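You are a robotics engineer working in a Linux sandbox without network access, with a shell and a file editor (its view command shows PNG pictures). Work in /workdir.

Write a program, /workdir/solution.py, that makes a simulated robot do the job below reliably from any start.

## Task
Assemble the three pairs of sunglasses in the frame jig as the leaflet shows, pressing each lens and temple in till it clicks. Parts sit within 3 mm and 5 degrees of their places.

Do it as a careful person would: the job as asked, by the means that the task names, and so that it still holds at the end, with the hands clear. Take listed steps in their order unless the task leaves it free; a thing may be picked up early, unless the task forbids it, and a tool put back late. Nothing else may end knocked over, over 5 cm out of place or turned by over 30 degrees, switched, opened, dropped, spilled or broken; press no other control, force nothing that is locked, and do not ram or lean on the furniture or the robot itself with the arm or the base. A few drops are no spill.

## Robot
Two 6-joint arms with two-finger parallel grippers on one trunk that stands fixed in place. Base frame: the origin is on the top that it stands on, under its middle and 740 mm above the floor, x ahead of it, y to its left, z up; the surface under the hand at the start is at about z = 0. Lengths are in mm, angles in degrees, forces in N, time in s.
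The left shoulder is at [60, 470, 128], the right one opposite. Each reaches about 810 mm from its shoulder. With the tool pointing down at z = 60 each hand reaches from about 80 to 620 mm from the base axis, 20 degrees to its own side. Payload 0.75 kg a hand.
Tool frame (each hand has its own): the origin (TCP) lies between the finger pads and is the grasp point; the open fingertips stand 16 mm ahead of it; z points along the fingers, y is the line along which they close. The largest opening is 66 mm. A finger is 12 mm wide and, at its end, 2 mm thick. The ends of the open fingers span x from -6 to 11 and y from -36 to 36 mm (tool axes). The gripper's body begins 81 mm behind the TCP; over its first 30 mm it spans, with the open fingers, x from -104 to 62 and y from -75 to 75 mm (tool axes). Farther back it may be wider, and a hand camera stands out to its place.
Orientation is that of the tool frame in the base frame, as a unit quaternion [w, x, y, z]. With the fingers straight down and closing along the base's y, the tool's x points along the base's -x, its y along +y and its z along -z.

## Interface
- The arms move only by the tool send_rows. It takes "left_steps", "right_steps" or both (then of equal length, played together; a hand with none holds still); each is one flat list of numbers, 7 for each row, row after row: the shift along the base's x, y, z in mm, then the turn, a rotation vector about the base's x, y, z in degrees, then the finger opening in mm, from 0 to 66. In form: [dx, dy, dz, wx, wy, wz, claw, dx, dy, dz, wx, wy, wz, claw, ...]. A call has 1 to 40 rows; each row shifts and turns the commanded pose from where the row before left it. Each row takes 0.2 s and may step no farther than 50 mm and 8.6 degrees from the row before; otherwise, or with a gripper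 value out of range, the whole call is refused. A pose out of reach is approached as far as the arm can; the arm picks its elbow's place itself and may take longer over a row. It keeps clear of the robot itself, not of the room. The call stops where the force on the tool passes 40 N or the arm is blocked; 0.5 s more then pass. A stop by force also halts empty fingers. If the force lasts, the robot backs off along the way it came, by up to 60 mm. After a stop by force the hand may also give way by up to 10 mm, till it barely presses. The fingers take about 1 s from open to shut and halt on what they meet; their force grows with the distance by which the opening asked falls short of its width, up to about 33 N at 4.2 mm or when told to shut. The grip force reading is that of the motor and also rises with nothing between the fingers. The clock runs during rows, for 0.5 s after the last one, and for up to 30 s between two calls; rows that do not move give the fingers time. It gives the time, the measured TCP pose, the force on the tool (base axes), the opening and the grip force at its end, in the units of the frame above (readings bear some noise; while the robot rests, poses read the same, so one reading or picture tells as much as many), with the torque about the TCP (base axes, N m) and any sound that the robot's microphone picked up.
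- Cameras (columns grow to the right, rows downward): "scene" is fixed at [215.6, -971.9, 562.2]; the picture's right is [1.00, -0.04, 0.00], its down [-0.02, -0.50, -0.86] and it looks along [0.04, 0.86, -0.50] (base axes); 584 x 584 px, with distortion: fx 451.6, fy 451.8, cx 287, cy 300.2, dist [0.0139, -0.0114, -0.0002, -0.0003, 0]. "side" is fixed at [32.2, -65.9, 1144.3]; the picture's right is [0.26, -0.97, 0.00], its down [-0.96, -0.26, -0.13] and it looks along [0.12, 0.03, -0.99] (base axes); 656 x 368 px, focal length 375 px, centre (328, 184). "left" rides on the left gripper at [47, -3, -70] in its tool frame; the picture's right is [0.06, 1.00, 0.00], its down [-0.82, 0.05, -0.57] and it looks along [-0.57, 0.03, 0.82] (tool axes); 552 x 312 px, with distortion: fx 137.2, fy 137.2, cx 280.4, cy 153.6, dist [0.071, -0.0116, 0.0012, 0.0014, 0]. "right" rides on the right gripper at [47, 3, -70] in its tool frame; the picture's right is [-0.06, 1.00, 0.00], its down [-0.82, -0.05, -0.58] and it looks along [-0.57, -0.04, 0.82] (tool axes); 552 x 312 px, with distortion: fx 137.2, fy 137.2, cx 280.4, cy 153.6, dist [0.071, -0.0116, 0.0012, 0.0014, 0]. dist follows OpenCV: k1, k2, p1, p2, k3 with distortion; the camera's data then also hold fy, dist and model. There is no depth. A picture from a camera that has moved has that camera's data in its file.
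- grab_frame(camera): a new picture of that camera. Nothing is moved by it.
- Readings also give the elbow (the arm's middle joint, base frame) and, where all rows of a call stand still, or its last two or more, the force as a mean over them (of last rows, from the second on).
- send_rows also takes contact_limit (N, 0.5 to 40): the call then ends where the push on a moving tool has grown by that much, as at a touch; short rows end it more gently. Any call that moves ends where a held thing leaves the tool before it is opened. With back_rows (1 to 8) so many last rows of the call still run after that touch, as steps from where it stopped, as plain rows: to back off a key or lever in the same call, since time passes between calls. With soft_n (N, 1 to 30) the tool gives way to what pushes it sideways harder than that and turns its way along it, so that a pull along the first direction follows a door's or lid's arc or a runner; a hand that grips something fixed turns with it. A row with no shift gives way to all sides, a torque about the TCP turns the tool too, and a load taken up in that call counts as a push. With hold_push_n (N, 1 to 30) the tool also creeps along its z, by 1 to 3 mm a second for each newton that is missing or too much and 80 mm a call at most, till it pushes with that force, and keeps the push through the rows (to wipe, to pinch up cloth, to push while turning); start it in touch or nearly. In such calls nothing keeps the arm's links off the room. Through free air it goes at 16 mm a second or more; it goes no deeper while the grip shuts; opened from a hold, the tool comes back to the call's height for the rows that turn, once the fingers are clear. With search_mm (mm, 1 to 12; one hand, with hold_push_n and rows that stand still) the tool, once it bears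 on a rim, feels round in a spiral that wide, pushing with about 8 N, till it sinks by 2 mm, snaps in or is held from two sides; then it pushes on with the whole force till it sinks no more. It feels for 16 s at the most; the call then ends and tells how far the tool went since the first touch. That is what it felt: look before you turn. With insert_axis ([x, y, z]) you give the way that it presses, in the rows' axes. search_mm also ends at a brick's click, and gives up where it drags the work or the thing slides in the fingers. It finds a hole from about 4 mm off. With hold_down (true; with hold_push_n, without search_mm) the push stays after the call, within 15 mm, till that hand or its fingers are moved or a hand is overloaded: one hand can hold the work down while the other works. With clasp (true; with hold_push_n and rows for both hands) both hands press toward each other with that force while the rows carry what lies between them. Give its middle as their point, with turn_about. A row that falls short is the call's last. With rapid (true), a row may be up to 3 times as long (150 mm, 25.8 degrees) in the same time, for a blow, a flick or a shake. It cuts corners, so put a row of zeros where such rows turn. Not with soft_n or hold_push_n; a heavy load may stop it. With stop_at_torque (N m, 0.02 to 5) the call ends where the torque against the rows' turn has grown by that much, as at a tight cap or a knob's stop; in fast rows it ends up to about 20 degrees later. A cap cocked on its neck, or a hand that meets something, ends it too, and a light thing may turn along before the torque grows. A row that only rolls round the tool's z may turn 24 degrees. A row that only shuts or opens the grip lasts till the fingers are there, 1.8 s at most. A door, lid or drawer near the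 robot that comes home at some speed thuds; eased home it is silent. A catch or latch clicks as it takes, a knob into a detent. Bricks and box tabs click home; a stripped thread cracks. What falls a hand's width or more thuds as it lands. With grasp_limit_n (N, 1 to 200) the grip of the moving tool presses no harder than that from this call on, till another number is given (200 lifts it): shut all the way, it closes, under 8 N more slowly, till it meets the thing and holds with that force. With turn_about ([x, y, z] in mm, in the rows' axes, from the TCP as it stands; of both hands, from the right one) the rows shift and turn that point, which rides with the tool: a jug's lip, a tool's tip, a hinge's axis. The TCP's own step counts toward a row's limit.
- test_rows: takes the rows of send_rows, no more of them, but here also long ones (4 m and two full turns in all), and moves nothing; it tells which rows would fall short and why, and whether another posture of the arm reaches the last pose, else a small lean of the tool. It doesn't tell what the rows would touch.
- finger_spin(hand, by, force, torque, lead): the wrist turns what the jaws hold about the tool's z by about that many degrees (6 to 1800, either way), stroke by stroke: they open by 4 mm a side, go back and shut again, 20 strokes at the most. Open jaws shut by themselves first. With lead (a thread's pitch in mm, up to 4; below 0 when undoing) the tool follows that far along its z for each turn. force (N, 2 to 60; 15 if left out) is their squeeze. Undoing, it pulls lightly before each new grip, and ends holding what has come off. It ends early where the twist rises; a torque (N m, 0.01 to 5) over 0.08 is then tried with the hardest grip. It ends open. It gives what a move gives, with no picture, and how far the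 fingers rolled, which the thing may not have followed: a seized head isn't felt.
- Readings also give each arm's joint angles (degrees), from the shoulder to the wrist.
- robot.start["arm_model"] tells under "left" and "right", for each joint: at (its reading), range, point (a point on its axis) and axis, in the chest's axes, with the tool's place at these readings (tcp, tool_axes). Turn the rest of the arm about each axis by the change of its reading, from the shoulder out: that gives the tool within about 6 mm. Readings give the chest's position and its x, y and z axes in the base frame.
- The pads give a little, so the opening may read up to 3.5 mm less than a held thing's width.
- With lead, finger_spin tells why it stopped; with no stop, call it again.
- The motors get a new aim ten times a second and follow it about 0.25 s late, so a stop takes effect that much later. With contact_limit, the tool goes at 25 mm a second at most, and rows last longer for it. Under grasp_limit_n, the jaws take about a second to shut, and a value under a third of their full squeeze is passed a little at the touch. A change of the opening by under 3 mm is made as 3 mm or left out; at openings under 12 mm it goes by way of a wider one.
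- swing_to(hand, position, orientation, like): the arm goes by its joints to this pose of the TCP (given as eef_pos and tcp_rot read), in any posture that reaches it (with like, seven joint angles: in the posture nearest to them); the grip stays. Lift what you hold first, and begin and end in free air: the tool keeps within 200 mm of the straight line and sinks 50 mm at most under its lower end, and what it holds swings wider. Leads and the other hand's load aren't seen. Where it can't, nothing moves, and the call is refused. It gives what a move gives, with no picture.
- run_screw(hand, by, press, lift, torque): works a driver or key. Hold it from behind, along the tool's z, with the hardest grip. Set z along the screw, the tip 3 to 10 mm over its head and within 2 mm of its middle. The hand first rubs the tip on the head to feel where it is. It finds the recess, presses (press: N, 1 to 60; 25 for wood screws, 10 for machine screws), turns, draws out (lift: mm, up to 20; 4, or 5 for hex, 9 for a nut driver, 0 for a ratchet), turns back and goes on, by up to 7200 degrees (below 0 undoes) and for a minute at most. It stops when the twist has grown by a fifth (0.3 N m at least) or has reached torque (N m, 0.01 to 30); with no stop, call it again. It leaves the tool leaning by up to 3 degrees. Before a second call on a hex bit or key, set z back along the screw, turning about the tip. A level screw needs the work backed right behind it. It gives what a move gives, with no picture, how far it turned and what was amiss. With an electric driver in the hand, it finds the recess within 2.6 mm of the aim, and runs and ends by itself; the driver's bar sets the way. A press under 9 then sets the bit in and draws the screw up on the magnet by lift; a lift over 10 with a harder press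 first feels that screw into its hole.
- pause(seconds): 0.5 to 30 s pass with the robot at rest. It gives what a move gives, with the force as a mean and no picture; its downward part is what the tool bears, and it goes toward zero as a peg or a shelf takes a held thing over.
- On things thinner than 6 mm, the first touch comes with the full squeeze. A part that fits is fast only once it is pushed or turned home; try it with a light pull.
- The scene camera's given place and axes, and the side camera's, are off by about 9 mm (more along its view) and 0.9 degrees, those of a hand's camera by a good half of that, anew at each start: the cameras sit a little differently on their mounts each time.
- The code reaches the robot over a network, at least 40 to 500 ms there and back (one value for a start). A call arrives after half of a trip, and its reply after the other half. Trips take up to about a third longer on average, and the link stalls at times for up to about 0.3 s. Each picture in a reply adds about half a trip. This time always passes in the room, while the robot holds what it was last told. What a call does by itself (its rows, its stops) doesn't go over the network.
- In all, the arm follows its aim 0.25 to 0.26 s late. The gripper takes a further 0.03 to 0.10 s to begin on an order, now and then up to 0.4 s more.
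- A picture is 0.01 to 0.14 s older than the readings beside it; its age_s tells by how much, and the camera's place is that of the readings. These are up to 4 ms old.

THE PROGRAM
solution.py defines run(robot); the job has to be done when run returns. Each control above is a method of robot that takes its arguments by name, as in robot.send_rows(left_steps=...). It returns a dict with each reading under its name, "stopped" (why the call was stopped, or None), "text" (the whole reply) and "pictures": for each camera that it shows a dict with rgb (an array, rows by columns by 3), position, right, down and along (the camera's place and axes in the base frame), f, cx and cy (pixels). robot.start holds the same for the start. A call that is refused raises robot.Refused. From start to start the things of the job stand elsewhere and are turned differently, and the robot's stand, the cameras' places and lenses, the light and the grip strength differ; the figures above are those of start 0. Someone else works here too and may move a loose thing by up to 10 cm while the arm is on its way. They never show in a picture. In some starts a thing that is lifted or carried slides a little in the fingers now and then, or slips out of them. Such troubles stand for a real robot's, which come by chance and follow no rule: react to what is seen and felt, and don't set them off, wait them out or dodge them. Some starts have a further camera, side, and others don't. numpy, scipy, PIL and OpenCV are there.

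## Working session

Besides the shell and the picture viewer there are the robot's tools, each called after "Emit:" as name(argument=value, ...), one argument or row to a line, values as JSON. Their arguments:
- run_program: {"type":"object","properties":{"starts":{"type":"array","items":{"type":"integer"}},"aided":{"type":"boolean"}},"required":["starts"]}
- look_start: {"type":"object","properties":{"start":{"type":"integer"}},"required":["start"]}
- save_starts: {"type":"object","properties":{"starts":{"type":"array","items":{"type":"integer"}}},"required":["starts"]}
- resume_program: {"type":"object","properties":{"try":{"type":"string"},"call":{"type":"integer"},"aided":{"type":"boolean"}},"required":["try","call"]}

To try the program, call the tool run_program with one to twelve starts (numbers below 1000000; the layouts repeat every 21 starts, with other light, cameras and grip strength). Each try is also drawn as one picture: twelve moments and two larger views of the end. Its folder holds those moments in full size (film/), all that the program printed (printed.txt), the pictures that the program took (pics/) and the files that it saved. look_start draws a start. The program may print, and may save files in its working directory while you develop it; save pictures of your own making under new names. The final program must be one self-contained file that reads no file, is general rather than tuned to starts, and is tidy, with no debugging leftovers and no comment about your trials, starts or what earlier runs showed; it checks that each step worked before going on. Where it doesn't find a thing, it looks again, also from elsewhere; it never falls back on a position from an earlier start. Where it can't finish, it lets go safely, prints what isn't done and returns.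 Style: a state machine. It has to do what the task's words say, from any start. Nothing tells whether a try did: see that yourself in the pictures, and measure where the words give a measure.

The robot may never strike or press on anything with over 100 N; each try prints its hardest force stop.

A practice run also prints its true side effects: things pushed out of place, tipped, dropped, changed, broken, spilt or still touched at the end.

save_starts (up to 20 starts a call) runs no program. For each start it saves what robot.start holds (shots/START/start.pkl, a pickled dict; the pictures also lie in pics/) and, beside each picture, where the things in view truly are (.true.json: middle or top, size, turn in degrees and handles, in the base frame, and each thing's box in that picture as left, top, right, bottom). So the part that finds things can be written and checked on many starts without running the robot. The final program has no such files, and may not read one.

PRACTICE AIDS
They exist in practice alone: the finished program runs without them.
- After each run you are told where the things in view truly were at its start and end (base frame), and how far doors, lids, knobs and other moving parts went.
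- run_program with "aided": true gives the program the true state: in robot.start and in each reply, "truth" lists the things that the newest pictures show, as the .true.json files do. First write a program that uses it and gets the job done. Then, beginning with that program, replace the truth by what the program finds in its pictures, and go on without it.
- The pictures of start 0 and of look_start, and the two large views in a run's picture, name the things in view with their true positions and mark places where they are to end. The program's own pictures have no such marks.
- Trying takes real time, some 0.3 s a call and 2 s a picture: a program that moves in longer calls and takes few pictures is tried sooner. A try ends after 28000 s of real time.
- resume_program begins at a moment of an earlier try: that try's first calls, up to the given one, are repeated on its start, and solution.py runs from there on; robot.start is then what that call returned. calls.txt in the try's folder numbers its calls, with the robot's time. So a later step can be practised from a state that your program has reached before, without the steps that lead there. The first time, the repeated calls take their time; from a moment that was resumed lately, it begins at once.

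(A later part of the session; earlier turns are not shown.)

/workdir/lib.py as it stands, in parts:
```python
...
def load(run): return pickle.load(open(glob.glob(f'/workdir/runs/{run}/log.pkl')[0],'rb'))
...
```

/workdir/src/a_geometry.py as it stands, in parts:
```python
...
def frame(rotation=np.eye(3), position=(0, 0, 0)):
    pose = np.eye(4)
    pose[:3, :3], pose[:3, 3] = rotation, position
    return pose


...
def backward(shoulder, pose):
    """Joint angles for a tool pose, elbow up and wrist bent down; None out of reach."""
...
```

```bash
cd /workdir; cat src/c_vision.py src/e_calibration.py
```

```text
# ---------------------------------------------------------------- pictures

def whole(image):
    """Mask of all of a picture but its border."""
    return np.pad(np.ones((image.shape[0] - 4, image.shape[1] - 4), np.uint8), 2)


class Shot:
    """A picture with its lens; pose is the camera's best known pose in the base frame."""

    def __init__(self, picture):
        self.rgb = np.asarray(picture["rgb"], np.float32)
        self.focal = np.array([picture["f"], picture.get("fy", picture["f"])])
        self.centre = np.array([picture["cx"], picture["cy"]])
        self.distortion = np.array(picture.get("dist", np.zeros(5)), float)
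        u, _, v = np.linalg.svd(np.array([picture[k] for k in ("right", "down", "along")]).T)
        self.pose = frame(u @ v, picture["position"])
        self.free = whole(self.rgb)

    def flat(self, points):
        """Points on the ideal picture plane at distance 1."""
        local = (points - self.pose[:3, 3]) @ self.pose[:3, :3]
        return local[..., :2] / np.maximum(local[..., 2:], 1.0)

    def bend(self, flat):
        k1, k2, p1, p2, k3 = self.distortion
        x, y = np.clip(flat[..., 0], -30, 30), np.clip(flat[..., 1], -30, 30)
        r2 = np.minimum(x * x + y * y, 5.0)
        gain = 1 + r2 * (k1 + r2 * (k2 + r2 * k3))
        bent = np.stack([x * gain + 2 * p1 * x * y + p2 * (r2 + 2 * x * x),
                         y * gain + 2 * p2 * x * y + p1 * (r2 + 2 * y * y)], -1)
        return bent * self.focal + self.centre

    def pixels(self, points):
        return self.bend(self.flat(points))

    def sample(self, pixels, image=None):
        """Values at a two-dimensional array of pixels."""
        image = self.rgb if image is None else image
        return cv2.remap(image, pixels.astype(np.float32), None, cv2.INTER_LINEAR)

    def sees(self, pixels, mask=None):
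        mask = self.free if mask is None else mask
        column = np.clip(np.rint(pixels[..., 0]), 0, mask.shape[1] - 1).astype(int)
        row = np.clip(np.rint(pixels[..., 1]), 0, mask.shape[0] - 1).astype(int)
        return mask[row, column] > 0

    def cover(self, pieces, pose, margin=0):
        """Mask of the pixels that convex pieces cover."""
        mask = np.zeros_like(self.free)
        steps = np.linspace(0, 1, 4, endpoint=False)[:, None]
        for piece in pieces:
            flat = np.clip(self.flat(carry(pose, piece)), -30, 30).astype(np.float32)
            hull = cv2.convexHull(flat)[:, 0]
            rim = hull[:, None] + steps * (np.roll(hull, -1, 0) - hull)[:, None]
            cv2.fillPoly(mask, [np.rint(self.bend(rim.reshape(-1, 2))).astype(np.int32)], 1)
        return cv2.dilate(mask, np.ones((2 * margin + 1,) * 2, np.uint8))


def greenness(rgb):
    return rgb[..., 1] - 0.65 * rgb[..., 0] - 0.35 * rgb[..., 2]


def is_mat(rgb):
    return greenness(rgb) > 0.2 * rgb[..., 1] + 4


# ---------------------------------------------------------------- fitting models to pictures

def outline_edges(shot, pieces, corners, spacing):
    """Places on the outline of a union of convex pieces: two corners each and the first one's share."""
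    flat = (np.clip(shot.flat(corners), -4, 4) * shot.focal).astype(np.float32)
    low = flat.min(0) - 3
    canvas = np.zeros(np.ceil(2 * (flat.max(0) + 3 - low))[::-1].astype(int), np.uint8)
    starts, ends, first = [], [], 0
    for piece in pieces:
        hull = first + cv2.convexHull(flat[first:first + len(piece)], returnPoints=False)[:, 0]
        cv2.fillConvexPoly(canvas, np.rint(32 * (flat[hull] - low)).astype(np.int32), 1, shift=4)
        starts.append(hull)
        ends.append(np.roll(hull, -1))
        first += len(piece)
    starts, ends = np.concatenate(starts), np.concatenate(ends)
    marks = np.cumsum(norm(flat[ends] - flat[starts])) / spacing
    places = np.arange(0.5, marks[-1])
    edge = np.searchsorted(marks, places)
    share = ((marks[edge] - places) / np.diff(marks, prepend=0)[edge])[:, None]
    a, b = starts[edge], ends[edge]
    along = unit(flat[b] - flat[a])
    beside = share * flat[a] + (1 - share) * flat[b] + 1.3 * along[:, ::-1] * [1, -1]
    column, row = np.rint(2 * (beside - low)).astype(int).T
    keep = (canvas[row, column] == 0) & (np.abs(flat[np.c_[a, b]]).max((1, 2)) < 3.9 * shot.focal[0])
    return a[keep], b[keep], share[keep]


def silhouette(shot, pieces, pose, spacing=3.0):
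    """Points on the outline of a union of convex pieces, with tangents that run clockwise."""
    corners = carry(pose, np.concatenate(pieces))
    a, b, share = outline_edges(shot, pieces, corners, spacing)
    return share * corners[a] + (1 - share) * corners[b], unit(corners[b] - corners[a])


def search_lines(shot, points, tangents, kind, reach, mask=None):
    """Candidate edges on short lines across an outline: their offsets (pixels) and strengths.

    Kinds: a "dark" thing on any ground, a "pale" thing on the mat, a thin printed "line".
    """
    pixels = shot.pixels(points)
    slopes = np.stack([shot.pixels(points + 0.1 * axis) - pixels for axis in np.eye(3)], -1) * 10
    along = unit(np.einsum("nij,nj->ni", slopes, tangents))
    across = along[:, ::-1] * [1, -1]
    keep = shot.sees(pixels + 2 * across, mask) & shot.sees(pixels - 2 * across, mask)
    points, pixels, slopes, along, across = (a[keep] for a in (points, pixels, slopes, along, across))
    if len(points) == 0:
        return None
    offsets = np.arange(-reach - 3, reach + 3.1, 0.5)
    lines = pixels[:, None] + offsets[:, None] * across[:, None]
    colours = sum(shot.sample(lines + side * along[:, None]) for side in (-1, 0, 1)) / 3
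    colours = cv2.GaussianBlur(colours, (7, 1), 1.0)
    level = colours[..., 1]
    if kind == "line":
        flanks = np.minimum(level[:, :-8], level[:, 8:])
        signal = (level[:, :-8] + level[:, 8:] - 2 * level[:, 4:-4]) / (flanks + 20) / 0.06
        signal = signal * (flanks > level[:, 4:-4]) * ~is_mat(colours[:, 4:-4])
    else:
        green, on_mat = greenness(colours), is_mat(colours[:, 8:])
        signal = (green[:, 5:-3] - green[:, 3:-5]) / (0.12 * np.maximum(green[:, 8:], 0) + 1.5) * on_mat
        if kind == "dark":
            signal += (level[:, 5:-3] - level[:, 3:-5]) / (0.1 * level[:, 8:] + 3) * ~on_mat
    before, middle, after = signal[:, :-2], signal[:, 1:-1], signal[:, 2:]
    peak = (middle > before) & (middle >= after) & (middle > 0.4) & shot.sees(lines[:, 5:-5], mask)
    fine = 0.25 * (after - before) / np.maximum(2 * middle - before - after, 1e-6)
    strength = np.where(peak, middle**2 / (middle**2 + 1), 0)
    return points, np.einsum("ni,nij->nj", across, slopes), offsets[5:-5] + peak * fine, strength


class Model:
    """A rigid thing: convex pieces with an outline of some kind, and printed lines."""

    def __init__(self, pieces, kind="dark", lines=None, spacing=3.0):
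        self.pieces, self.kind, self.lines, self.spacing = pieces, kind, lines, spacing

    def observe(self, shot, pose, reach, mask=None):
        """Groups of search lines, each with whether its outline may look swollen by blur."""
        outline = silhouette(shot, self.pieces, pose, self.spacing)
        groups = [(search_lines(shot, *outline, self.kind, reach, mask), 1.0)]
        if self.lines is not None:
            points, tangents = carry(pose, self.lines[0]), self.lines[1] @ pose[:3, :3].T
            groups.append((search_lines(shot, points, tangents, "line", reach, mask), 0.0))
        return [(*group, swells) for group, swells in groups if group is not None]


class Fit:
    def __init__(self, pose, score=0.0, count=0, certainty=np.zeros((6, 6))):
        self.pose, self.score, self.count, self.certainty = pose, score, count, certainty


def fit(observe, pose, prior, widths=(4, 2, 1, 0.7), centre=None):
    """Pose at which a model's outline lies on the pictures' edges, drawn towards a prior.

    observe(pose, reach) gives the groups of search lines; widths (pixels) go from coarse to fine.
    The score is the share of the outline that found an edge.
    """
    centre = pose if centre is None else centre
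    result = Fit(pose)
    for width in widths:
        groups = observe(pose, np.ceil(2.2 * width + 0.4))
        if sum(len(group[0]) for group in groups) < 8:
            return Fit(pose)
        points, slopes, offsets, strength = (np.concatenate([g[k] for g in groups]) for k in range(4))
        swelling = np.concatenate([np.tile(g[4] * row, (len(g[0]), 1))
                                   for g, row in zip(groups, np.eye(len(groups)))])
        jacobian = np.c_[slopes, np.radians(np.cross(points - pose[:3, 3], slopes)), swelling]
        pull = np.eye(jacobian.shape[1]) * 30
        pull[:6, :6] = prior
        goal = np.r_[difference(centre, pose), np.zeros(len(groups))]
        step = np.zeros(len(goal))
        for _ in range(5):
            near = strength * np.exp(-0.5 * ((offsets - (jacobian @ step)[:, None]) / width) ** 2)
            total = near.sum(1)
            target = (near * offsets).sum(1) / (total + 1e-9)
            found = total / (total + 0.15)
            weighted = jacobian.T * (found / width**2)
            normal = weighted @ jacobian
            step = np.linalg.solve(normal + pull, weighted @ target + pull @ goal)
        pose = nudged(pose, step)
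        result = Fit(pose, float(np.minimum(found / 0.8, 1).mean()), len(points), normal[:6, :6])
    return result


# ---------------------------------------------------------------- searching in views from above

class Chart:
    """A level grid of cells on which pictures are laid out as if seen from straight above."""

    def __init__(self, xs, ys, cell):
        self.cell = cell
        self.grid = np.stack(np.meshgrid(np.arange(*xs, cell), np.arange(*ys, cell), indexing="ij"), -1)

    def view(self, shot, height, image=None):
        """The picture's values at the cells, and which cells it shows."""
        pixels = shot.pixels(np.dstack([self.grid, np.full(self.grid.shape[:2], height)]))
        return shot.sample(pixels, image), shot.sees(pixels)

    def sweep(self, layers, stamps, yaws):
        """Best score and its yaw at each cell; each layer has a stamp of points and weights."""
        best, best_yaw = np.full(self.grid.shape[:2], -np.inf), np.zeros(self.grid.shape[:2])
        for yaw in yaws:
            total = 0
            for layer, (points, weights) in zip(layers, stamps):
                cells = np.rint(points @ rz(yaw)[:2, :2].T / self.cell).astype(int)
                reach = np.abs(cells).max(0)
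                kernel = np.zeros(2 * reach + 1, np.float32)
                np.add.at(kernel, tuple((cells + reach).T), weights)
                total = total + cv2.filter2D(np.float32(layer), -1, kernel, borderType=cv2.BORDER_CONSTANT)
            best, best_yaw = np.maximum(best, total), np.where(total > best, yaw, best_yaw)
        return best, best_yaw

    def peaks(self, score, yaw, count, apart):
        """The highest peaks, each as its score and a pose on the mat."""
        size = 2 * int(apart / self.cell) + 1
        rows, columns = np.nonzero(score >= cv2.dilate(score, np.ones((size, size), np.uint8)))
        order = np.argsort(-score[rows, columns])[:count]
        return [(score[r, c], shift(*self.grid[r, c]) @ rz(yaw[r, c])) for r, c in zip(rows[order], columns[order])]


def edge_stamp(corners, band):
    """Stamp of a rectangle: plus just inside its edges, minus just outside."""
    low, high = corners[:, :2].min(0), corners[:, :2].max(0)
    points = box(*[np.arange(a - band, b + band, 1.5) for a, b in zip(low, high)], [0])[:, :2]
    depth = np.minimum(points - low, high - points).min(1)
    rim = np.abs(depth) < band
    return points[rim], np.sign(depth[rim]) / rim.sum()


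def paleness(rgb):
    """1 on the white and grey fixtures, -1 on the mat, 0 on the rest."""
    mat = is_mat(rgb)
    return np.where(mat, -1.0, (rgb.min(-1) > 100) * 1.0)


def find_fingers(shot, opening):
    """Coarse shift of the fingers from their nominal place before the camera, by the edges of their tips."""
    points, tangents = silhouette(shot, fingers(opening), np.eye(4), 2.5)
    near_tip = (points[:, 2] > -12) | ((points[:, 0] < -2) & (points[:, 2] > -25))
    points, tangents = points[near_tip], tangents[near_tip]
    across = 1.3 * unit(np.cross(tangents, points - shot.pose[:3, 3]))
    level = np.log(cv2.GaussianBlur(shot.rgb[..., 1], None, 1.2) + 10)
    sideways = np.arange(-16, 16.1, 1.6)
    shifts = box(sideways, sideways, np.arange(-30, 30.1, 2.0)) @ shot.pose[:3, :3].T
    moved = points + shifts[:, None]
    contrast = shot.sample(shot.pixels(moved + across), level) - shot.sample(shot.pixels(moved - across), level)
    return shift(*shifts[np.clip(contrast, -0.4, 0.4).sum(1).argmax()])


def fit_fingers(shots, pose):
    """Pose of the fingers in pictures whose poses are given in the tool's frame."""
    def observe(pose, reach):
        groups = []
        for shot in shots:
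            points, tangents = silhouette(shot, fingers(shot.opening), pose, 4.0)
            blade = points[:, 2] - pose[2, 3] > -53
            groups.append(search_lines(shot, points[blade], tangents[blade], "dark", reach))
        return [(*group, 1.0) for group in groups if group is not None]
    return fit(observe, pose, information(5, 5, 5, 0.6, 0.6, 0.6), (5, 4, 3, 2, 1, 0.7, 0.7), np.eye(4))


def find_jig(shot):
    """Fit of the jig in a picture whose pose is given in the base frame."""
    chart = Chart((80, 680), (-400, 400), 3.0)
    rgb, seen = chart.view(shot, JIG_TOP + 3)
    blue = (rgb[..., 2] - rgb[..., 0] > 0.35 * rgb[..., 2] + 5) & (rgb[..., 2] > 1.1 * rgb[..., 1])
    seats = np.concatenate([box(station + np.arange(-1, 24, 3), side * np.arange(66, 79, 3), [0])[:, :2]
                            for station in STATIONS for side in (-1, 1)])
    score, yaw = chart.sweep([paleness(rgb) * seen, blue & seen],
                             [edge_stamp(JIG_PLATE, 12), (seats, 1.5 / len(seats))], np.arange(-24, 25, 2))
    fits = [fit(lambda pose, reach: JIG.observe(shot, pose, reach), guess,
                information(20, 20, 15, 3, 3, 4), (4, 3, 2, 1.5, 1, 0.7))
            for _, guess in chart.peaks(score, yaw, 2, 30)]
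    return max(fits, key=lambda found: found.score * (found.count > 150))


JIG = Model([JIG_PLATE], "pale", printed_lines(), 6.0)
# ---------------------------------------------------------------- calibration on the fingers and the jig

def in_tool_frame(arm, shot):
    bare = copy.copy(shot)
    bare.pose, bare.free = arm.read_camera, whole(shot.rgb)
    return bare


def calibrate_camera(arm, shots):
    """Finds where the camera truly sits on the hand."""
    shots = [in_tool_frame(arm, shot) for shot in shots]
    found = fit_fingers(shots, find_fingers(shots[0], shots[0].opening))
    if found.score > 0.6:
        arm.camera = inverse(found.pose) @ arm.read_camera
    return found.score > 0.6


def sighting(shot, found):
    """What a fit of the jig tells: the joints, the jig's pose before the camera, and its weight."""
    spread = np.linalg.inv(found.certainty + 1e-6 * np.eye(6)) + np.diag([0.15, 0.15, 0.15, 0.04, 0.04, 0.04]) ** 2
    axes = np.kron(np.eye(2), found.pose[:3, :3])
    return shot.q, inverse(shot.pose) @ found.pose, np.linalg.cholesky(np.linalg.inv(spread)).T @ axes


def calibrate_joints(arm, sightings):
    """Finds the arm's place beside the jig and the zero of its joints."""
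    q, seen, _ = sightings[0]
    first = forward(arm.shoulder, q) @ arm.camera @ seen
    spreads = np.array([50, 50, 1.0, 20, 0.4, 0.4, 1.5, 1.5, 1.5])

    def mount(x):
        return inverse(shift(first[0, 3] + x[0], first[1, 3] + x[1], x[2]) @ rz(heading(first[:3, 0]) + x[3]))

    def misses(x):
        jigs = [mount(x) @ forward(arm.shoulder, q + np.r_[0, x[4:]]) @ arm.camera @ seen for q, seen, _ in sightings]
        return np.concatenate([s[2] @ difference(jig, np.eye(4)) for s, jig in zip(sightings, jigs)] + [x / spreads])

    x = least_squares(misses, np.zeros(9), loss="soft_l1", f_scale=2.0).x
    arm.mount, arm.offsets = mount(x), np.r_[0, x[4:]]
    return np.sqrt(np.mean(misses(x) ** 2))
```

```bash
cd /workdir; cat harness.py p_common.py p2.py mk.py lib.py ba.py
```

```text
"""dev only: logging wrapper; exec'd after the sources"""
import pickle,time,os
np.set_printoptions(precision=2,suppress=True,linewidth=200)
LOG=[]
class Spy:
    def __init__(s,robot,n=0): s.r=robot; s.start=robot.start; s.Refused=robot.Refused; s.n=n; s.truth=robot.start.get('truth'); s.t=robot.start.get('t',0)
    def __getattr__(s,k):
        f=getattr(s.r,k)
        def g(**kw):
            r=f(**kw); s.n+=1; s.t=r.get('t',s.t)
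            if r.get('truth'): s.truth=r['truth']
            if k!='grab_frame': LOG.append(dict(kind=k,n=s.n,kw=kw,r={a:b for a,b in r.items() if a!='pictures'}))
            extra=[l for l in r.get('text','').split('\n') if not l.startswith(('t:','left','right','chest'))]
            if k!='grab_frame' and (r.get('stopped') or extra): print(f'   [{s.n} t={s.t}]',r.get('stopped'),'|'.join(extra)[:400])
            return r
        return g
_look=Arm.look
def look(self,*a,**k):
    shot=_look(self,*a,**k); shot.n=self.robot.n
    LOG.append(dict(kind='shot',n=self.robot.n,side=self.side,shot=shot,truth=self.robot.truth)); return shot
Arm.look=look
def pack(s):
    d=dict(s.__dict__); d['rgb']=d['rgb'].astype(np.uint8); return d
def dump():
    pickle.dump([dict(e,shot=pack(e['shot'])) if e['kind']=='shot' else e for e in LOG],open('log.pkl','wb'))
def park(arm):
    up=arm.pose.copy(); up[2,3]=max(up[2,3],240)
    home=backward(arm.shoulder,shift(290,arm.sign*430,250)@DOWN)
    q=arm.joints(up)
    arm.travel(*([q] if q is not None and arm.pose[2,3]<200 else []),home)
def calibrate(arm):
    s=-arm.sign
    shots=[arm.look()]; print('cam',calibrate_camera(arm,shots),difference(arm.camera,arm.read_camera))
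    arm.travel(arm.joints(arm.viewpoint((350,0,0),330,s*60,12)))
    shot=arm.look(); f=find_jig(shot); print('jig',f.score,f.count,difference(f.pose,np.eye(4)))
    S=[sighting(shot,f)]; calibrate_joints(arm,S); shots.append(shot)
    for target,d,yaw,tilt,lean,claw in (((0,0,12),210,110,18,0,45),((0,30,12),200,90,55,0,25),((30,0,12),200,45,35,0,66),((0,-20,12),200,-10,30,0,35),((-50,-30,12),190,10,0,-12,15),((-20,0,12),170,70,10,0,66)):
        q=arm.joints(arm.viewpoint(np.multiply(target,(1,s,1)),d,s*yaw,tilt,s*lean)); print(q)
        if q is None: continue
        arm.travel(q,claw=claw); shot=arm.look(); shots.append(shot)
        f=fit(lambda T,r:JIG.observe(shot,T,r),np.eye(4),information(8,8,8,2,2,2),(4,3,2,1,.7,.7))
        if f.score>.55: S.append(sighting(shot,f))
        chi=calibrate_joints(arm,S); print(round(f.score,2),f.count,difference(f.pose,np.eye(4)),'chi',round(chi,2),arm.offsets,difference(inverse(arm.mount),np.eye(4)),'lead',backward(arm.shoulder,arm.command)-arm.q)
    print('cam',calibrate_camera(arm,shots),difference(arm.camera,arm.read_camera),calibrate_joints(arm,S),arm.offsets,difference(inverse(arm.mount),np.eye(4)))
def run(robot):
  robot=Spy(robot); L,R=Arm(robot,'left'),Arm(robot,'right')
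  try:
    def step(d):
        R.command=nudged(R.command,np.array(d,float)); R.note(robot.send_rows(right_steps=[float(v) for v in d]+[66.])); return difference(R.read_pose,base)
    base=R.read_pose
    print('zero',step([0]*6),step([0]*6))
    for a,s,n in ((5,.1,26),(3,.1,26),(0,.2,26)):
        e=np.eye(6)[a]; step(e*s*20); M=np.array([step(e*s) for i in range(n)]); print(a,M[:,a]); step(-e*s*(20+n))
    base=shift(330,-250,200)@rz(63.3)@DOWN@ry(-21.7)
    R.travel(R.joints(base))
    for a,s,n in ((5,.1,26),):
        e=np.eye(6)[a]; step(e*s*20); M=np.array([step(e*s) for i in range(n)]); print(a,M[:,3:].T)
  finally: dump()
"""mk.py [probe.py]: dev build of solution.py; 'final' = sources only"""
import sys,glob
src='\n\n'.join(open(f).read() for f in sorted(glob.glob('/workdir/src/*.py')))
if sys.argv[1:]!=['final']:
    src+='\n\n'+open('/workdir/harness.py').read()
    for f in sys.argv[1:]: src+='\n\n'+open(f).read()
compile(src,'solution.py','exec'); open('/workdir/solution.py','w').write(src)
import os,glob,pickle,time
os.environ.setdefault('OMP_NUM_THREADS','1'); os.environ.setdefault('OPENBLAS_NUM_THREADS','1')
_here=os.environ.get('SRC','/workdir/src')
for _f in sorted(glob.glob(_here+'/*.py')): exec(compile(open(_f).read(),_f,'exec'))
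np.set_printoptions(precision=2,suppress=True,linewidth=200)
cv2.setNumThreads(1)
def load(run): return pickle.load(open(glob.glob(f'/workdir/runs/{run}/log.pkl')[0],'rb'))
def draw(shot,items,s=3,crop=None,gamma=0.8):
    """items: (pieces,pose) or points"""
    im=cv2.resize((255*(shot.rgb[...,::-1]/255)**gamma).astype(np.uint8),None,fx=s,fy=s,interpolation=cv2.INTER_CUBIC)
    C=[(0,255,255),(255,0,255),(255,255,0),(0,128,255),(255,255,255)]; allp=[]
    for k,it in enumerate(items):
        P=silhouette(shot,it[0],it[1],2.0)[0] if isinstance(it,tuple) else np.reshape(it,(-1,3))
        uv=(shot.pixels(P)+0.5)*s-0.5; allp.append(uv)
        for u in uv:
            if np.abs(u).max()<1e4: cv2.circle(im,(int(u[0]*16),int(u[1]*16)),12,C[k%5],-1,cv2.LINE_AA,4)
    if crop:
        c=np.median(allp[0],0) if crop[0]<0 else None; w,h=abs(crop[0])*s,crop[1]*s
        if c is None: c=(allp[0].min(0)+allp[0].max(0))/2
        im=cv2.getRectSubPix(im,(int(w),int(h)),(float(np.round(c[0])),float(np.round(c[1]))))
    return im
from util import sheet,plot
def unpack(d):
    s=Shot.__new__(Shot); s.__dict__.update(d); s.rgb=s.rgb.astype(np.float32); return s
def shots(run):
    out=[]
    for e in load(run):
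        if e['kind']=='shot': s=unpack(e['shot']); s.side=e['side']; s.truth=e['truth']; s.n=e['n']; out.append(s)
    return out
from lib import *
def adjust(build,x,sx,obs,poses,priors,widths=(3,2,1.5,1,1,.7,.7),kind='dark',spacing=2.0,swell=None,verbose=True,reg=None):
    """obs: (shot,pose index,extra,swell index); build(x,extra)->pieces"""
    x=np.array(x,float); x0=x.copy(); n=len(x); P0=[p.copy() for p in poses]; poses=[p.copy() for p in poses]
    ns=max(o[3] for o in obs)+1; N=n+6*len(poses)+ns; sw=np.zeros(ns)
    for width in widths:
        cache={}; rows=[]
        for shot,k,extra,si in obs:
            if extra not in cache:
                pcs=build(x,extra); c=np.concatenate(pcs)
                dc=np.stack([(np.concatenate(build(x+1e-3*e,extra))-c)/1e-3 for e in np.eye(n)],-1) if n else np.zeros((len(c),3,0))
                cache[extra]=pcs,c,dc
            pcs,c,dc=cache[extra]; T=poses[k]; cw=carry(T,c)
            a,b,sh=outline_edges(shot,pcs,cw,spacing); pts=sh*cw[a]+(1-sh)*cw[b]
            g=search_lines(shot,pts,unit(cw[b]-cw[a]),kind,np.ceil(2.2*width+.4)) if len(pts) else None
            if g is None: continue
            idx=cKDTree(pts).query(g[0])[1]
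            dp=sh[idx,:,None]*dc[a[idx]]+(1-sh[idx,:,None])*dc[b[idx]]
            J=np.c_[np.einsum('ni,nij->nj',g[1]@T[:3,:3],dp),g[1],np.radians(np.cross(g[0]-T[:3,3],g[1])),np.ones(len(idx))]
            rows.append((np.r_[np.arange(n),n+6*k+np.arange(6),N-ns+si],J,g[2],g[3]))
        pull=np.zeros((N,N)); goal=np.zeros(N)
        pull[:n,:n]=np.diag(1/np.square(sx*np.ones(n))); goal[:n]=x0-x
        for k in range(len(poses)):
            s=slice(n+6*k,n+6*k+6); pull[s,s]=priors[k]; goal[s]=difference(P0[k],poses[k])
        pull[N-ns:,N-ns:]=np.eye(ns)/(swell or .3)**2
        step=np.zeros(N); step[N-ns:]=sw
        for it in range(4):
            H=pull.copy(); r=pull@goal; sc=[]; er=[]
            if reg is not None: H[:n,:n]+=reg.T@reg; r[:n]-=reg.T@reg@x
            for cols,J,off,st in rows:
                near=st*np.exp(-.5*((off-(J@step[cols])[:,None])/width)**2); tot=near.sum(1); tg=(near*off).sum(1)/(tot+1e-9); f=tot/(tot+.15)
                W=J.T*(f/width**2); H[np.ix_(cols,cols)]+=W@J; r[cols]+=W@tg; sc.append(np.minimum(f/.8,1).mean()); er.append((tg-J@step[cols])[f>.5])
            step=np.linalg.solve(H,r)
        x+=step[:n]; sw=step[N-ns:]
        poses=[nudged(p,step[n+6*k:]) for k,p in enumerate(poses)]
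        if verbose: print(width,'score',np.mean(sc).round(3),'mad',np.median(abs(np.concatenate(er))).round(3),'swell',sw)
    return x,poses,np.sqrt(np.diag(np.linalg.inv(H)))[:n]
```

View /workdir/start0/pics/000_scene.png

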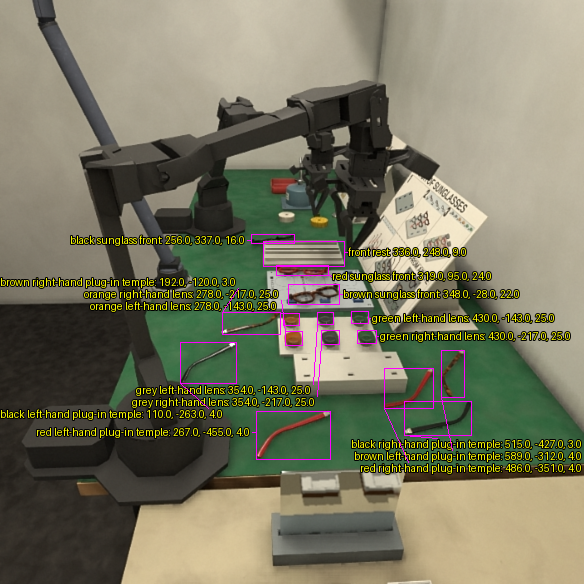

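```bash
cd /workdir; ls v | head -80; ls runs/*/pics | head -120; cat util.py; cat shots/0/pics/*side*.true.json | head -c 3500
```

```text
a.png
b.png
jig.png
s0_left.png
s0_right.png
s0_scene.png
s0_side.png
scene_0.png
scene_1.png
side_0.png
side_1.png
side_2.png
side_3.png
side_4.png
runs/002_start1/pics:
000_left.json
000_left.png
000_right.json
000_right.png
000_scene.json
000_scene.png
000_side.json
000_side.png

runs/004_start1/pics:
000_left.json
000_left.png
000_right.json
000_right.png
000_scene.json
000_scene.png
000_side.json
000_side.png
002_left.json
002_left.png
005_left.json
005_left.png
007_left.json
007_left.png
009_left.json
009_left.png
011_left.json
011_left.png
014_left.json
014_left.png
016_left.json
016_left.png
019_left.json
019_left.png
021_right.json
021_right.png
024_right.json
024_right.png
026_right.json
026_right.png
028_right.json
028_right.png
029_scene.json
029_scene.png
030_side.json
030_side.png

runs/005_start20/pics:
000_left.json
000_left.png
000_right.json
000_right.png
000_scene.json
000_scene.png
000_side.json
000_side.png
005_side.json
005_side.png
006_scene.json
006_scene.png
008_left.json
008_left.png
011_left.json
011_left.png
013_left.json
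013_left.png
015_left.json
015_left.png
018_left.json
018_left.png
020_left.json
020_left.png
022_left.json
022_left.png
025_left.json
025_left.png
027_left.json
027_left.png
029_left.json
029_left.png
032_left.json
032_left.png
034_left.json
034_left.png
036_left.json
036_left.png
039_left.json
039_left.png
041_left.json
041_left.png
044_left.json
044_left.png
046_left.json
046_left.png
049_left.json
049_left.png
051_left.json
051_left.png
054_left.json
054_left.png
056_left.json
056_left.png
059_left.json
059_left.png
061_left.json
061_left.png
063_left.json
063_left.png
066_left.json
066_left.png
068_left.json
068_left.png
071_left.json
071_left.png
073_left.json
073_left.png
076_left.json
076_left.png
078_left.json
import cv2, numpy as np, json, pickle, glob
def project(p, P):
    P=np.asarray(P,float)
    d=P-np.asarray(p['position'])
    x=d@np.asarray(p['right']); y=d@np.asarray(p['down']); z=d@np.asarray(p['along'])
    x=x/z;y=y/z
    if 'dist' in p:
        k1,k2,p1,p2,k3=p['dist']; r2=x*x+y*y; f=1+k1*r2+k2*r2**2+k3*r2**3
        x,y=x*f+2*p1*x*y+p2*(r2+2*x*x), y*f+p1*(r2+2*y*y)+2*p2*x*y
    return np.stack([p['f']*x+p['cx'],p.get('fy',p['f'])*y+p['cy']],-1)
def ortho(p,im,x0=0,x1=720,y0=-600,y1=520,z=10,res=1.0):
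    xs=np.arange(x1,x0,-res); ys=np.arange(y1,y0,-res)
    X,Y=np.meshgrid(xs,ys,indexing='ij')
    uv=project(p,np.stack([X,Y,np.full_like(X,z)],-1)).astype(np.float32)
    return cv2.remap(im,uv[...,0],uv[...,1],cv2.INTER_CUBIC)
def sheet(files,out,cols=2,s=1.75,flip=True,crop=None):
    ims=[]
    for f in files:
        im=cv2.imread(f) if isinstance(f,str) else f
        if crop: im=im[crop[1]:crop[3],crop[0]:crop[2]]
        if flip: im=im[::-1,::-1]
        im=cv2.resize(im,None,fx=s,fy=s,interpolation=cv2.INTER_CUBIC)
        if isinstance(f,str): cv2.putText(im,f.split('/')[-1][:-4],(5,18),0,0.6,(0,255,255),1)
        ims.append(im)
    H=max(i.shape[0] for i in ims);W=max(i.shape[1] for i in ims)
    ims=[cv2.copyMakeBorder(i,0,H-i.shape[0],0,W-i.shape[1],cv2.BORDER_CONSTANT) for i in ims]
    while len(ims)%cols: ims.append(ims[0]*0)
    cv2.imwrite(out,np.vstack([np.hstack(ims[j:j+cols]) for j in range(0,len(ims),cols)]))
def plot(series,out,W=900,H=170,cols=2):
    """series: list of (title,[arrays])"""
    ims=[]
    C=[(200,0,0),(0,0,220),(0,150,0),(0,150,200),(150,0,150),(0,0,0)]
    for title,ys in series:
        im=np.full((H,W,3),255,np.uint8)
        ys=[y if isinstance(y,tuple) else (np.arange(len(y)),y) for y in ys]
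        lo=min(np.nanmin(y) for x,y in ys); hi=max(np.nanmax(y) for x,y in ys)+1e-9
        xl=min(np.min(x) for x,y in ys); xh=max(np.max(x) for x,y in ys)+1e-9
        f=lambda y:(H-8-(np.asarray(y)-lo)/(hi-lo)*(H-26))
        if lo<0<hi: cv2.line(im,(0,int(f(0))),(W,int(f(0))),(200,200,200),1)
        for k,(x,y) in enumerate(ys):
            P=np.c_[50+(np.asarray(x)-xl)/(xh-xl)*(W-60),f(y)]; P=P[np.isfinite(P).all(1)].astype(np.int32)
            cv2.polylines(im,[P],False,C[k%6],1,cv2.LINE_AA)
            for q in P: cv2.circle(im,tuple(q),1,C[k%6],-1)
        cv2.putText(im,f'{title}  x {xl:.1f}..{xh:.1f}',(60,13),0,0.45,(0,0,0),1); cv2.putText(im,f'{hi:.2f}',(0,22),0,0.4,(0,0,0),1); cv2.putText(im,f'{lo:.2f}',(0,H-6),0,0.4,(0,0,0),1)
        cv2.rectangle(im,(0,0),(W-1,H-1),(150,150,150)); ims.append(im)
    while len(ims)%cols: ims.append(ims[0]*0+255)
    cv2.imwrite(out,np.vstack([np.hstack(ims[j:j+cols]) for j in range(0,len(ims),cols)]))
{"time_s": 0.0, "things": [{"name": "black sunglass front", "centre": [256.0, 337.0, 16.0], "size": [141.0, 47.0, 12.0], "yaw": 17.0, "tilt": 27, "foot_top_z": [0.0, 32.0], "box": [216, 112, 229, 152]}, {"name": "brown sunglass front", "centre": [348.0, -28.0, 22.0], "size": [141.0, 47.0, 12.0], "yaw": 28.0, "tilt": 3, "foot_top_z": [12.0, 32.0], "box": [332, 108, 353, 152]}, {"name": "red sunglass front", "centre": [319.0, 95.0, 24.0], "size": [141.0, 47.0, 12.0], "yaw": -21.0, "tilt": 13, "foot_top_z": [7.0, 42.0], "box": [284, 106, 317, 146]}, {"name": "green left-hand lens", "centre": [430.0, -143.0, 25.0], "size": [46.0, 36.0, 3.0], "yaw": -90.0, "tilt": 0, "foot_top_z": [23.0, 27.0], "box": [378, 107, 394, 120]}, {"name": "green right-hand lens", "centre": [430.0, -217.0, 25.0], "size": [46.0, 36.0, 3.0], "yaw": -90.0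, "tilt": 0, "foot_top_z": [23.0, 27.0], "box": [402, 113, 417, 126]}, {"name": "orange left-hand lens", "centre": [278.0, -143.0, 25.0], "size": [46.0, 36.0, 3.0], "yaw": -90.0, "tilt": 0, "foot_top_z": [23.0, 27.0], "box": [366, 154, 382, 166]}, {"name": "orange right-hand lens", "centre": [278.0, -217.0, 25.0], "size": [46.0, 36.0, 3.0], "yaw": -90.0, "tilt": 0, "foot_top_z": [23.0, 27.0], "box": [390, 160, 405, 173]}, {"name": "grey left-hand lens", "centre": [354.0, -143.0, 25.0], "size": [46.0, 36.0, 3.0], "yaw": -90.0, "tilt": 0, "foot_top_z": [23.0, 27.0], "box": [372, 130, 388, 143]}, {"name": "grey right-hand lens", "centre": [354.0, -217.0, 25.0], "size": [46.0, 36.0, 3.0], "yaw": -90.0, "tilt": 0, "foot_top_z": [23.0, 27.0], "box": [396, 136, 411, 149]}, {"name": "black left-hand plug-in temple", "centre": [110.0, -263.0, 4.0], "size": [16.0, 41.0, 147.0], "yaw": -69.0, "tilt": 93, "foot_top_z": [-13.0, 20.0], "box": [382, 204, 414, 245]}, {"name": "black right-hand plug-in temple", "centre": [515.0, -427.0, 3.0], "size": [16.0, 41.0, 147.0], "yaw": -87.0, "tilt": 88, "foot_top_z": [-12.0, 17.0]}, {"name": "brown left-hand plug-in temple", "centre": [589.0, -312.0, 4.0], "size": [16.0, 41.0, 147.0], "yaw": -61.0, "tilt": 93, "foot_top_z": [-13.0, 20.0], "box": [430, 66, 463, 99]}, {"name": "brown right-hand plug-in temple", "centre": [192.0, -120.0, 3.0], "size": [16.0, 41.0, 147.0], "yaw": -80.0, "tilt": 88, "foot_top_z": [-12.0, 17.0], "box": [351, 163, 367, 210]}, {"name": "red left-hand plug-in temple", "centre": [267.0, -455.0, 4.0], "size": [16.0, 41.0, 147.0], "yaw": -86.0, "tilt": 93, "foot_top_z": [-13.0, 20.0], "box": [460, 168, 481, 214]}, {"name": "red right-hand plug-in temple", "centre": [486.0, -351.0, 4.0], "size": [16.0, 41.0, 147.0], "yaw":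 -19.0, "tilt": 93, "foot_top_z": [-13.0, 20.0], "box": [441, 94, 465, 137]}, {"name": "front rest", "centre": [336.0, 248.0, 9.0], "size": [160.0, 230.0, 18.0], "yaw": -91.0, "tilt": 0, "foot_top_z": [0.0, 18.0], "box": [222, 73, 288, 154]}]}
```

```bash
cd /workdir; cat > t8.py <<'E'
from lib import *
L=load('008_start7')
np.set_printoptions(precision=3,suppress=True,linewidth=220)
print(L[0]['r'].keys())
print(L[3]['r']['text'])
sh=np.array([60,-470,127.8])
cum=np.zeros(6)
for e in L[:62]:
    r=e['r']; w,x,y,z=r['right_tcp_rot']; P=frame(Rotation.from_quat([x,y,z,w]).as_matrix(),r['right_eef_pos'])
    cum+=np.reshape(e['kw']['right_steps'],(-1,7)).sum(0)[:6]
    print(cum[3:].round(1),backward(sh,P),r['right_ft_torque'],r['right_force'])
E
python t8.py
```

```text
dict_keys(['stopped', 'text', 't', 'left_eef_pos', 'left_tcp_rot', 'left_force', 'left_mean force', 'left_ft_torque', 'left_grip_width', 'left_gripper_force', 'left_joint angles', 'left_elbow', 'right_eef_pos', 'right_tcp_rot', 'right_force', 'right_mean force', 'right_ft_torque', 'right_grip_width', 'right_gripper_force', 'right_joint angles', 'right_elbow', "right joints allow a turn about the tool's z of", 'chest position', 'chest axes'])
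t: 4.5
left_eef_pos: [289.8, 14.8, 213.0]
left_tcp_rot: [-0.003, 0.001, 1.0, 0.006]
left_force: [1.9, -4.5, 2.3]
left_ft_torque: [0.15, 0.1, 0.01]
left_grip_width: 66.0
left_gripper_force: 0.1
left_joint angles: [63.2, 35.3, 0.0, 40.3, 0.0, 105.1, 63.0]
left_elbow: [160.1, 272.1, 338.0]
right_eef_pos: [394.7, -355.5, 272.0]
right_tcp_rot: [-0.004, -0.017, 1.0, -0.004]
right_force: [0.1, -1.2, -0.1]
right_ft_torque: [0.02, -0.03, -0.03]
right_grip_width: 66.0
right_gripper_force: 0.1
right_joint angles: [19.0, -0.1, 0.0, 81.7, -0.2, 99.0, 17.0]
right_elbow: [116.1, -451.2, 428.1]
right joints allow a turn about the tool's z of: [150.0, -190.0]
chest position: [0.1, 0.1, 127.9]
chest axes: [[1.0, 0.0, 0.0], [0.0, 1.0, 0.0], [0.0, 0.0, 1.0]]
[0. 0. 0.] [19.016 -0.203 81.793 -0.179 98.955 18.76 ] [0.07, -0.06, 0.0] [0.8, -0.3, -1.0]
[0. 0. 0.] [19.021 -0.222 81.815 -0.179 98.952 18.765] [0.03, -0.04, 0.01] [0.5, -0.4, 0.4]
[0. 0. 2.] [19.051 -0.197 81.805 -0.297 98.97  17.173] [0.03, -0.01, -0.01] [0.9, -0.6, -0.3]
[0.  0.  2.1] [19.051 -0.197 81.805 -0.297 98.97  17.059] [0.02, -0.03, -0.03] [0.1, -1.2, -0.1]
[0.  0.  2.2] [19.072 -0.209 81.82  -0.297 98.967 17.079] [0.07, -0.04, -0.01] [-0.4, -0.1, 0.2]
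[0.  0.  2.3] [18.982 -0.246 81.883  0.067 98.944 16.586] [-0.06, 0.04, -0.06] [1.3, 1.7, 1.0]
[0.  0.  2.4] [18.966 -0.252 81.89   0.067 98.942 16.685] [-0.05, 0.02, -0.04] [0.5, 1.4, 1.0]
[0.  0.  2.5] [19.008 -0.216 81.847 -0.045 98.984 16.366] [0.08, -0.03, -0.02] [0.3, -0.1, 0.7]
[0.  0.  2.6] [18.993 -0.223 81.855 -0.046 98.983 16.237] [0.06, -0.01, -0.02] [-2.7, -0.5, -1.7]
[0.  0.  2.7] [18.983 -0.245 81.862 -0.046 98.998 16.227] [0.12, -0.25, -0.01] [-5.2, -2.9, -5.2]
[0.  0.  2.8] [18.993 -0.214 81.787 -0.046 99.043 16.237] [0.15, -0.25, -0.01] [-5.7, -2.0, -4.7]
[0.  0.  2.9] [18.993 -0.208 81.741 -0.046 99.082 16.237] [0.07, -0.07, 0.02] [-2.9, -2.0, -2.3]
[0. 0. 3.] [18.987 -0.178 81.627 -0.082 99.057 15.996] [0.13, -0.07, -0.02] [-2.3, -1.1, -2.6]
[0.  0.  3.1] [19.003 -0.169 81.597 -0.082 99.078 16.011] [0.09, -0.03, 0.03] [-1.9, -1.2, -1.9]
[0.  0.  3.2] [19.003 -0.169 81.597 -0.082 99.078 16.011] [0.06, -0.05, -0.02] [-2.3, -0.8, -2.4]
[0.  0.  3.3] [19.012 -0.141 81.544 -0.082 99.103 16.021] [0.06, -0.06, 0.01] [-2.2, -1.1, -1.6]
[0.  0.  3.4] [19.044 -0.131 81.532 -0.194 99.139 15.692] [-0.01, 0.17, -0.01] [3.1, 1.5, 2.8]
[0.  0.  3.5] [19.044 -0.136 81.578 -0.193 99.099 15.692] [-0.01, 0.15, 0.01] [2.6, 1.2, 3.7]
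[0.  0.  3.6] [19.029 -0.146 81.608 -0.194 99.078 15.677] [0.01, 0.17, -0.03] [2.5, 1.0, 2.7]
[0.  0.  3.7] [18.999 -0.162 81.647 -0.195 99.055 15.418] [0.08, -0.04, -0.02] [0.1, -0.4, -1.0]
[0.  0.  3.8] [19.014 -0.155 81.639 -0.195 99.056 15.433] [0.06, -0.03, -0.04] [0.7, 0.0, 0.3]
[0.  0.  3.9] [19.02  -0.174 81.661 -0.195 99.052 15.439] [0.04, -0.01, -0.02] [-0.5, -0.1, 0.2]
[0. 0. 4.] [18.981 -0.144 81.625  0.058 99.1   14.977] [-0.08, -0.01, -0.02] [-2.8, 0.1, -2.0]
[0.  0.  4.1] [18.925 -0.123 81.581  0.058 99.124 14.921] [-0.04, -0.02, -0.04] [-1.6, 1.5, -1.8]
[0.  0.  4.2] [18.911 -0.129 81.588  0.055 99.123 14.448] [0.03, -0.04, -0.01] [1.8, 0.2, 0.4]
[0.  0.  4.3] [18.896 -0.136 81.596  0.055 99.122 14.433] [0.05, -0.04, 0.0] [0.2, 0.1, 0.2]
[0.  0.  4.4] [18.896 -0.136 81.596  0.055 99.122 14.433] [0.06, -0.06, -0.03] [-2.7, -0.5, -2.1]
[0.  0.  4.5] [18.909 -0.189 81.64   0.022 99.021 14.441] [0.05, -0.07, 0.0] [-2.6, -1.0, -3.0]
[0.  0.  4.6] [18.924 -0.18  81.61   0.022 99.042 14.456] [-0.03, 0.19, 0.01] [3.5, 0.3, 2.7]
[ 0.  0. -0.] [18.96  -0.168 81.634 -0.07  99.042 18.606] [0.02, 0.15, 0.02] [-1.1, -0.9, 0.0]
[ 2.  0. -0.] [18.187 -0.144 82.121  1.573 98.356 18.182] [-0.12, 0.22, -0.02] [6.1, 3.3, 3.5]
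[ 2.1  0.  -0. ] [18.034 -0.206 82.196  1.682 98.311 18.044] [-0.13, 0.2, -0.06] [4.4, 1.1, 2.6]
[ 2.2  0.  -0. ] [18.019 -0.214 82.226  1.682 98.29  18.028] [-0.06, 0.17, -0.08] [2.8, 2.0, 2.6]
[ 2.3  0.  -0. ] [17.826 -0.188 82.2    1.937 98.334 17.872] [-0.12, 0.21, -0.03] [3.1, 1.6, 1.6]
[ 2.4  0.  -0. ] [17.806 -0.234 82.24   2.156 98.271 17.767] [-0.13, 0.2, 0.0] [3.1, 1.3, 1.3]
[ 2.5  0.  -0. ] [17.739 -0.24  82.248  2.156 98.27  17.815] [-0.16, 0.21, 0.04] [2.0, 1.4, 1.4]
[ 2.6  0.  -0. ] [17.642 -0.258 82.272  2.266 98.233 17.733] [-0.13, 0.24, 0.01] [7.0, 2.0, 4.8]
[ 2.7  0.  -0. ] [17.627 -0.268 82.303  2.266 98.21  17.831] [-0.1, 0.25, -0.05] [5.4, 2.1, 4.0]
[ 2.8  0.  -0. ] [17.647 -0.281 82.319  2.266 98.206 17.851] [-0.12, 0.19, -0.02] [5.2, 3.0, 3.8]
[ 2.9  0.  -0. ] [17.587 -0.249 82.326  2.521 98.208 17.826] [-0.13, 0.2, -0.05] [2.0, 2.3, 2.7]
[ 3.  0. -0.] [17.571 -0.255 82.333  2.521 98.207 17.811] [-0.09, 0.19, 0.0] [2.9, 1.8, 2.4]
[ 3.1  0.  -0. ] [17.378 -0.289 82.38   2.741 98.133 17.646] [-0.15, 0.21, -0.03] [2.0, 1.7, 1.9]
[ 3.2  0.  -0. ] [17.378 -0.289 82.38   2.741 98.133 17.646] [-0.13, 0.23, -0.04] [6.1, 1.3, 3.9]
[ 3.3  0.  -0. ] [17.361 -0.354 82.439  2.741 98.14  17.63 ] [-0.11, 0.21, -0.03] [2.8, 0.2, 1.7]
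[ 3.4  0.  -0. ] [17.387 -0.383 82.458  2.851 98.114 17.67 ] [-0.12, 0.21, 0.01] [2.0, 1.8, 2.6]
[ 3.5  0.  -0. ] [17.189 -0.338 82.413  3.106 98.161 17.623] [-0.09, 0.2, 0.0] [4.1, 2.1, 1.7]
[ 3.6  0.  -0. ] [17.173 -0.344 82.42   3.106 98.161 17.608] [-0.14, 0.18, -0.03] [2.4, 2.3, 2.2]
[ 3.7  0.  -0. ] [17.173 -0.344 82.42   3.106 98.161 17.608] [-0.15, 0.2, -0.01] [6.4, 1.1, 4.3]
[ 3.8  0.  -0. ] [17.168 -0.393 82.526  3.326 98.036 17.628] [-0.15, 0.19, -0.01] [2.8, 1.6, 1.7]
[ 3.9  0.  -0. ] [17.168 -0.393 82.526  3.326 98.036 17.628] [-0.13, 0.23, -0.01] [2.3, 0.6, 2.9]
[ 4.  0. -0.] [17.009 -0.433 82.582  3.546 97.96  17.497] [-0.1, 0.25, -0.03] [2.6, 1.9, 1.7]
[ 4.1  0.  -0. ] [17.009 -0.433 82.582  3.546 97.96  17.497] [-0.14, 0.21, -0.03] [3.2, 1.8, 1.7]
[ 4.2  0.  -0. ] [16.91  -0.452 82.609  3.66  97.92  17.527] [-0.12, 0.23, -0.03] [2.9, 1.5, 1.0]
[ 4.3  0.  -0. ] [16.895 -0.458 82.616  3.66  97.92  17.511] [-0.11, 0.22, -0.05] [2.3, 1.6, 2.0]
[ 4.4  0.  -0. ] [16.814 -0.406 82.561  3.805 98.003 17.454] [-0.11, 0.2, 0.03] [2.2, 1.6, 1.5]
[ 4.5  0.  -0. ] [16.804 -0.451 82.76   4.031 97.419 17.449] [-0.08, 0.13, 0.03] [6.7, 2.7, 4.7]
[ 4.6  0.  -0. ] [16.747 -0.49  82.793  4.141 97.396 17.406] [-0.04, -0.08, -0.06] [2.5, 2.2, 0.2]
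[-0.  0. -0.] [18.692 -0.571 82.271  0.147 98.735 18.37 ] [0.14, -0.18, 0.04] [-5.9, -2.5, -5.1]
[-0.  0. -0.] [18.797 -0.139 81.25   0.037 98.997 18.573] [0.14, -0.22, 0.04] [-8.7, -2.2, -6.8]
[-0.  0. -0.] [18.741 -0.115 81.182  0.147 99.004 18.534] [0.09, -0.13, 0.01] [-5.4, -2.1, -3.0]
[-0.  0. -0.] [18.736 -0.096 81.16   0.147 99.008 18.529] [0.08, -0.12, 0.02] [-5.8, -1.3, -3.6]
[-0.  0. -0.] [18.791 -0.049 81.084  0.037 99.073 18.568] [0.06, -0.15, 0.01] [-4.7, -1.7, -2.5]
```

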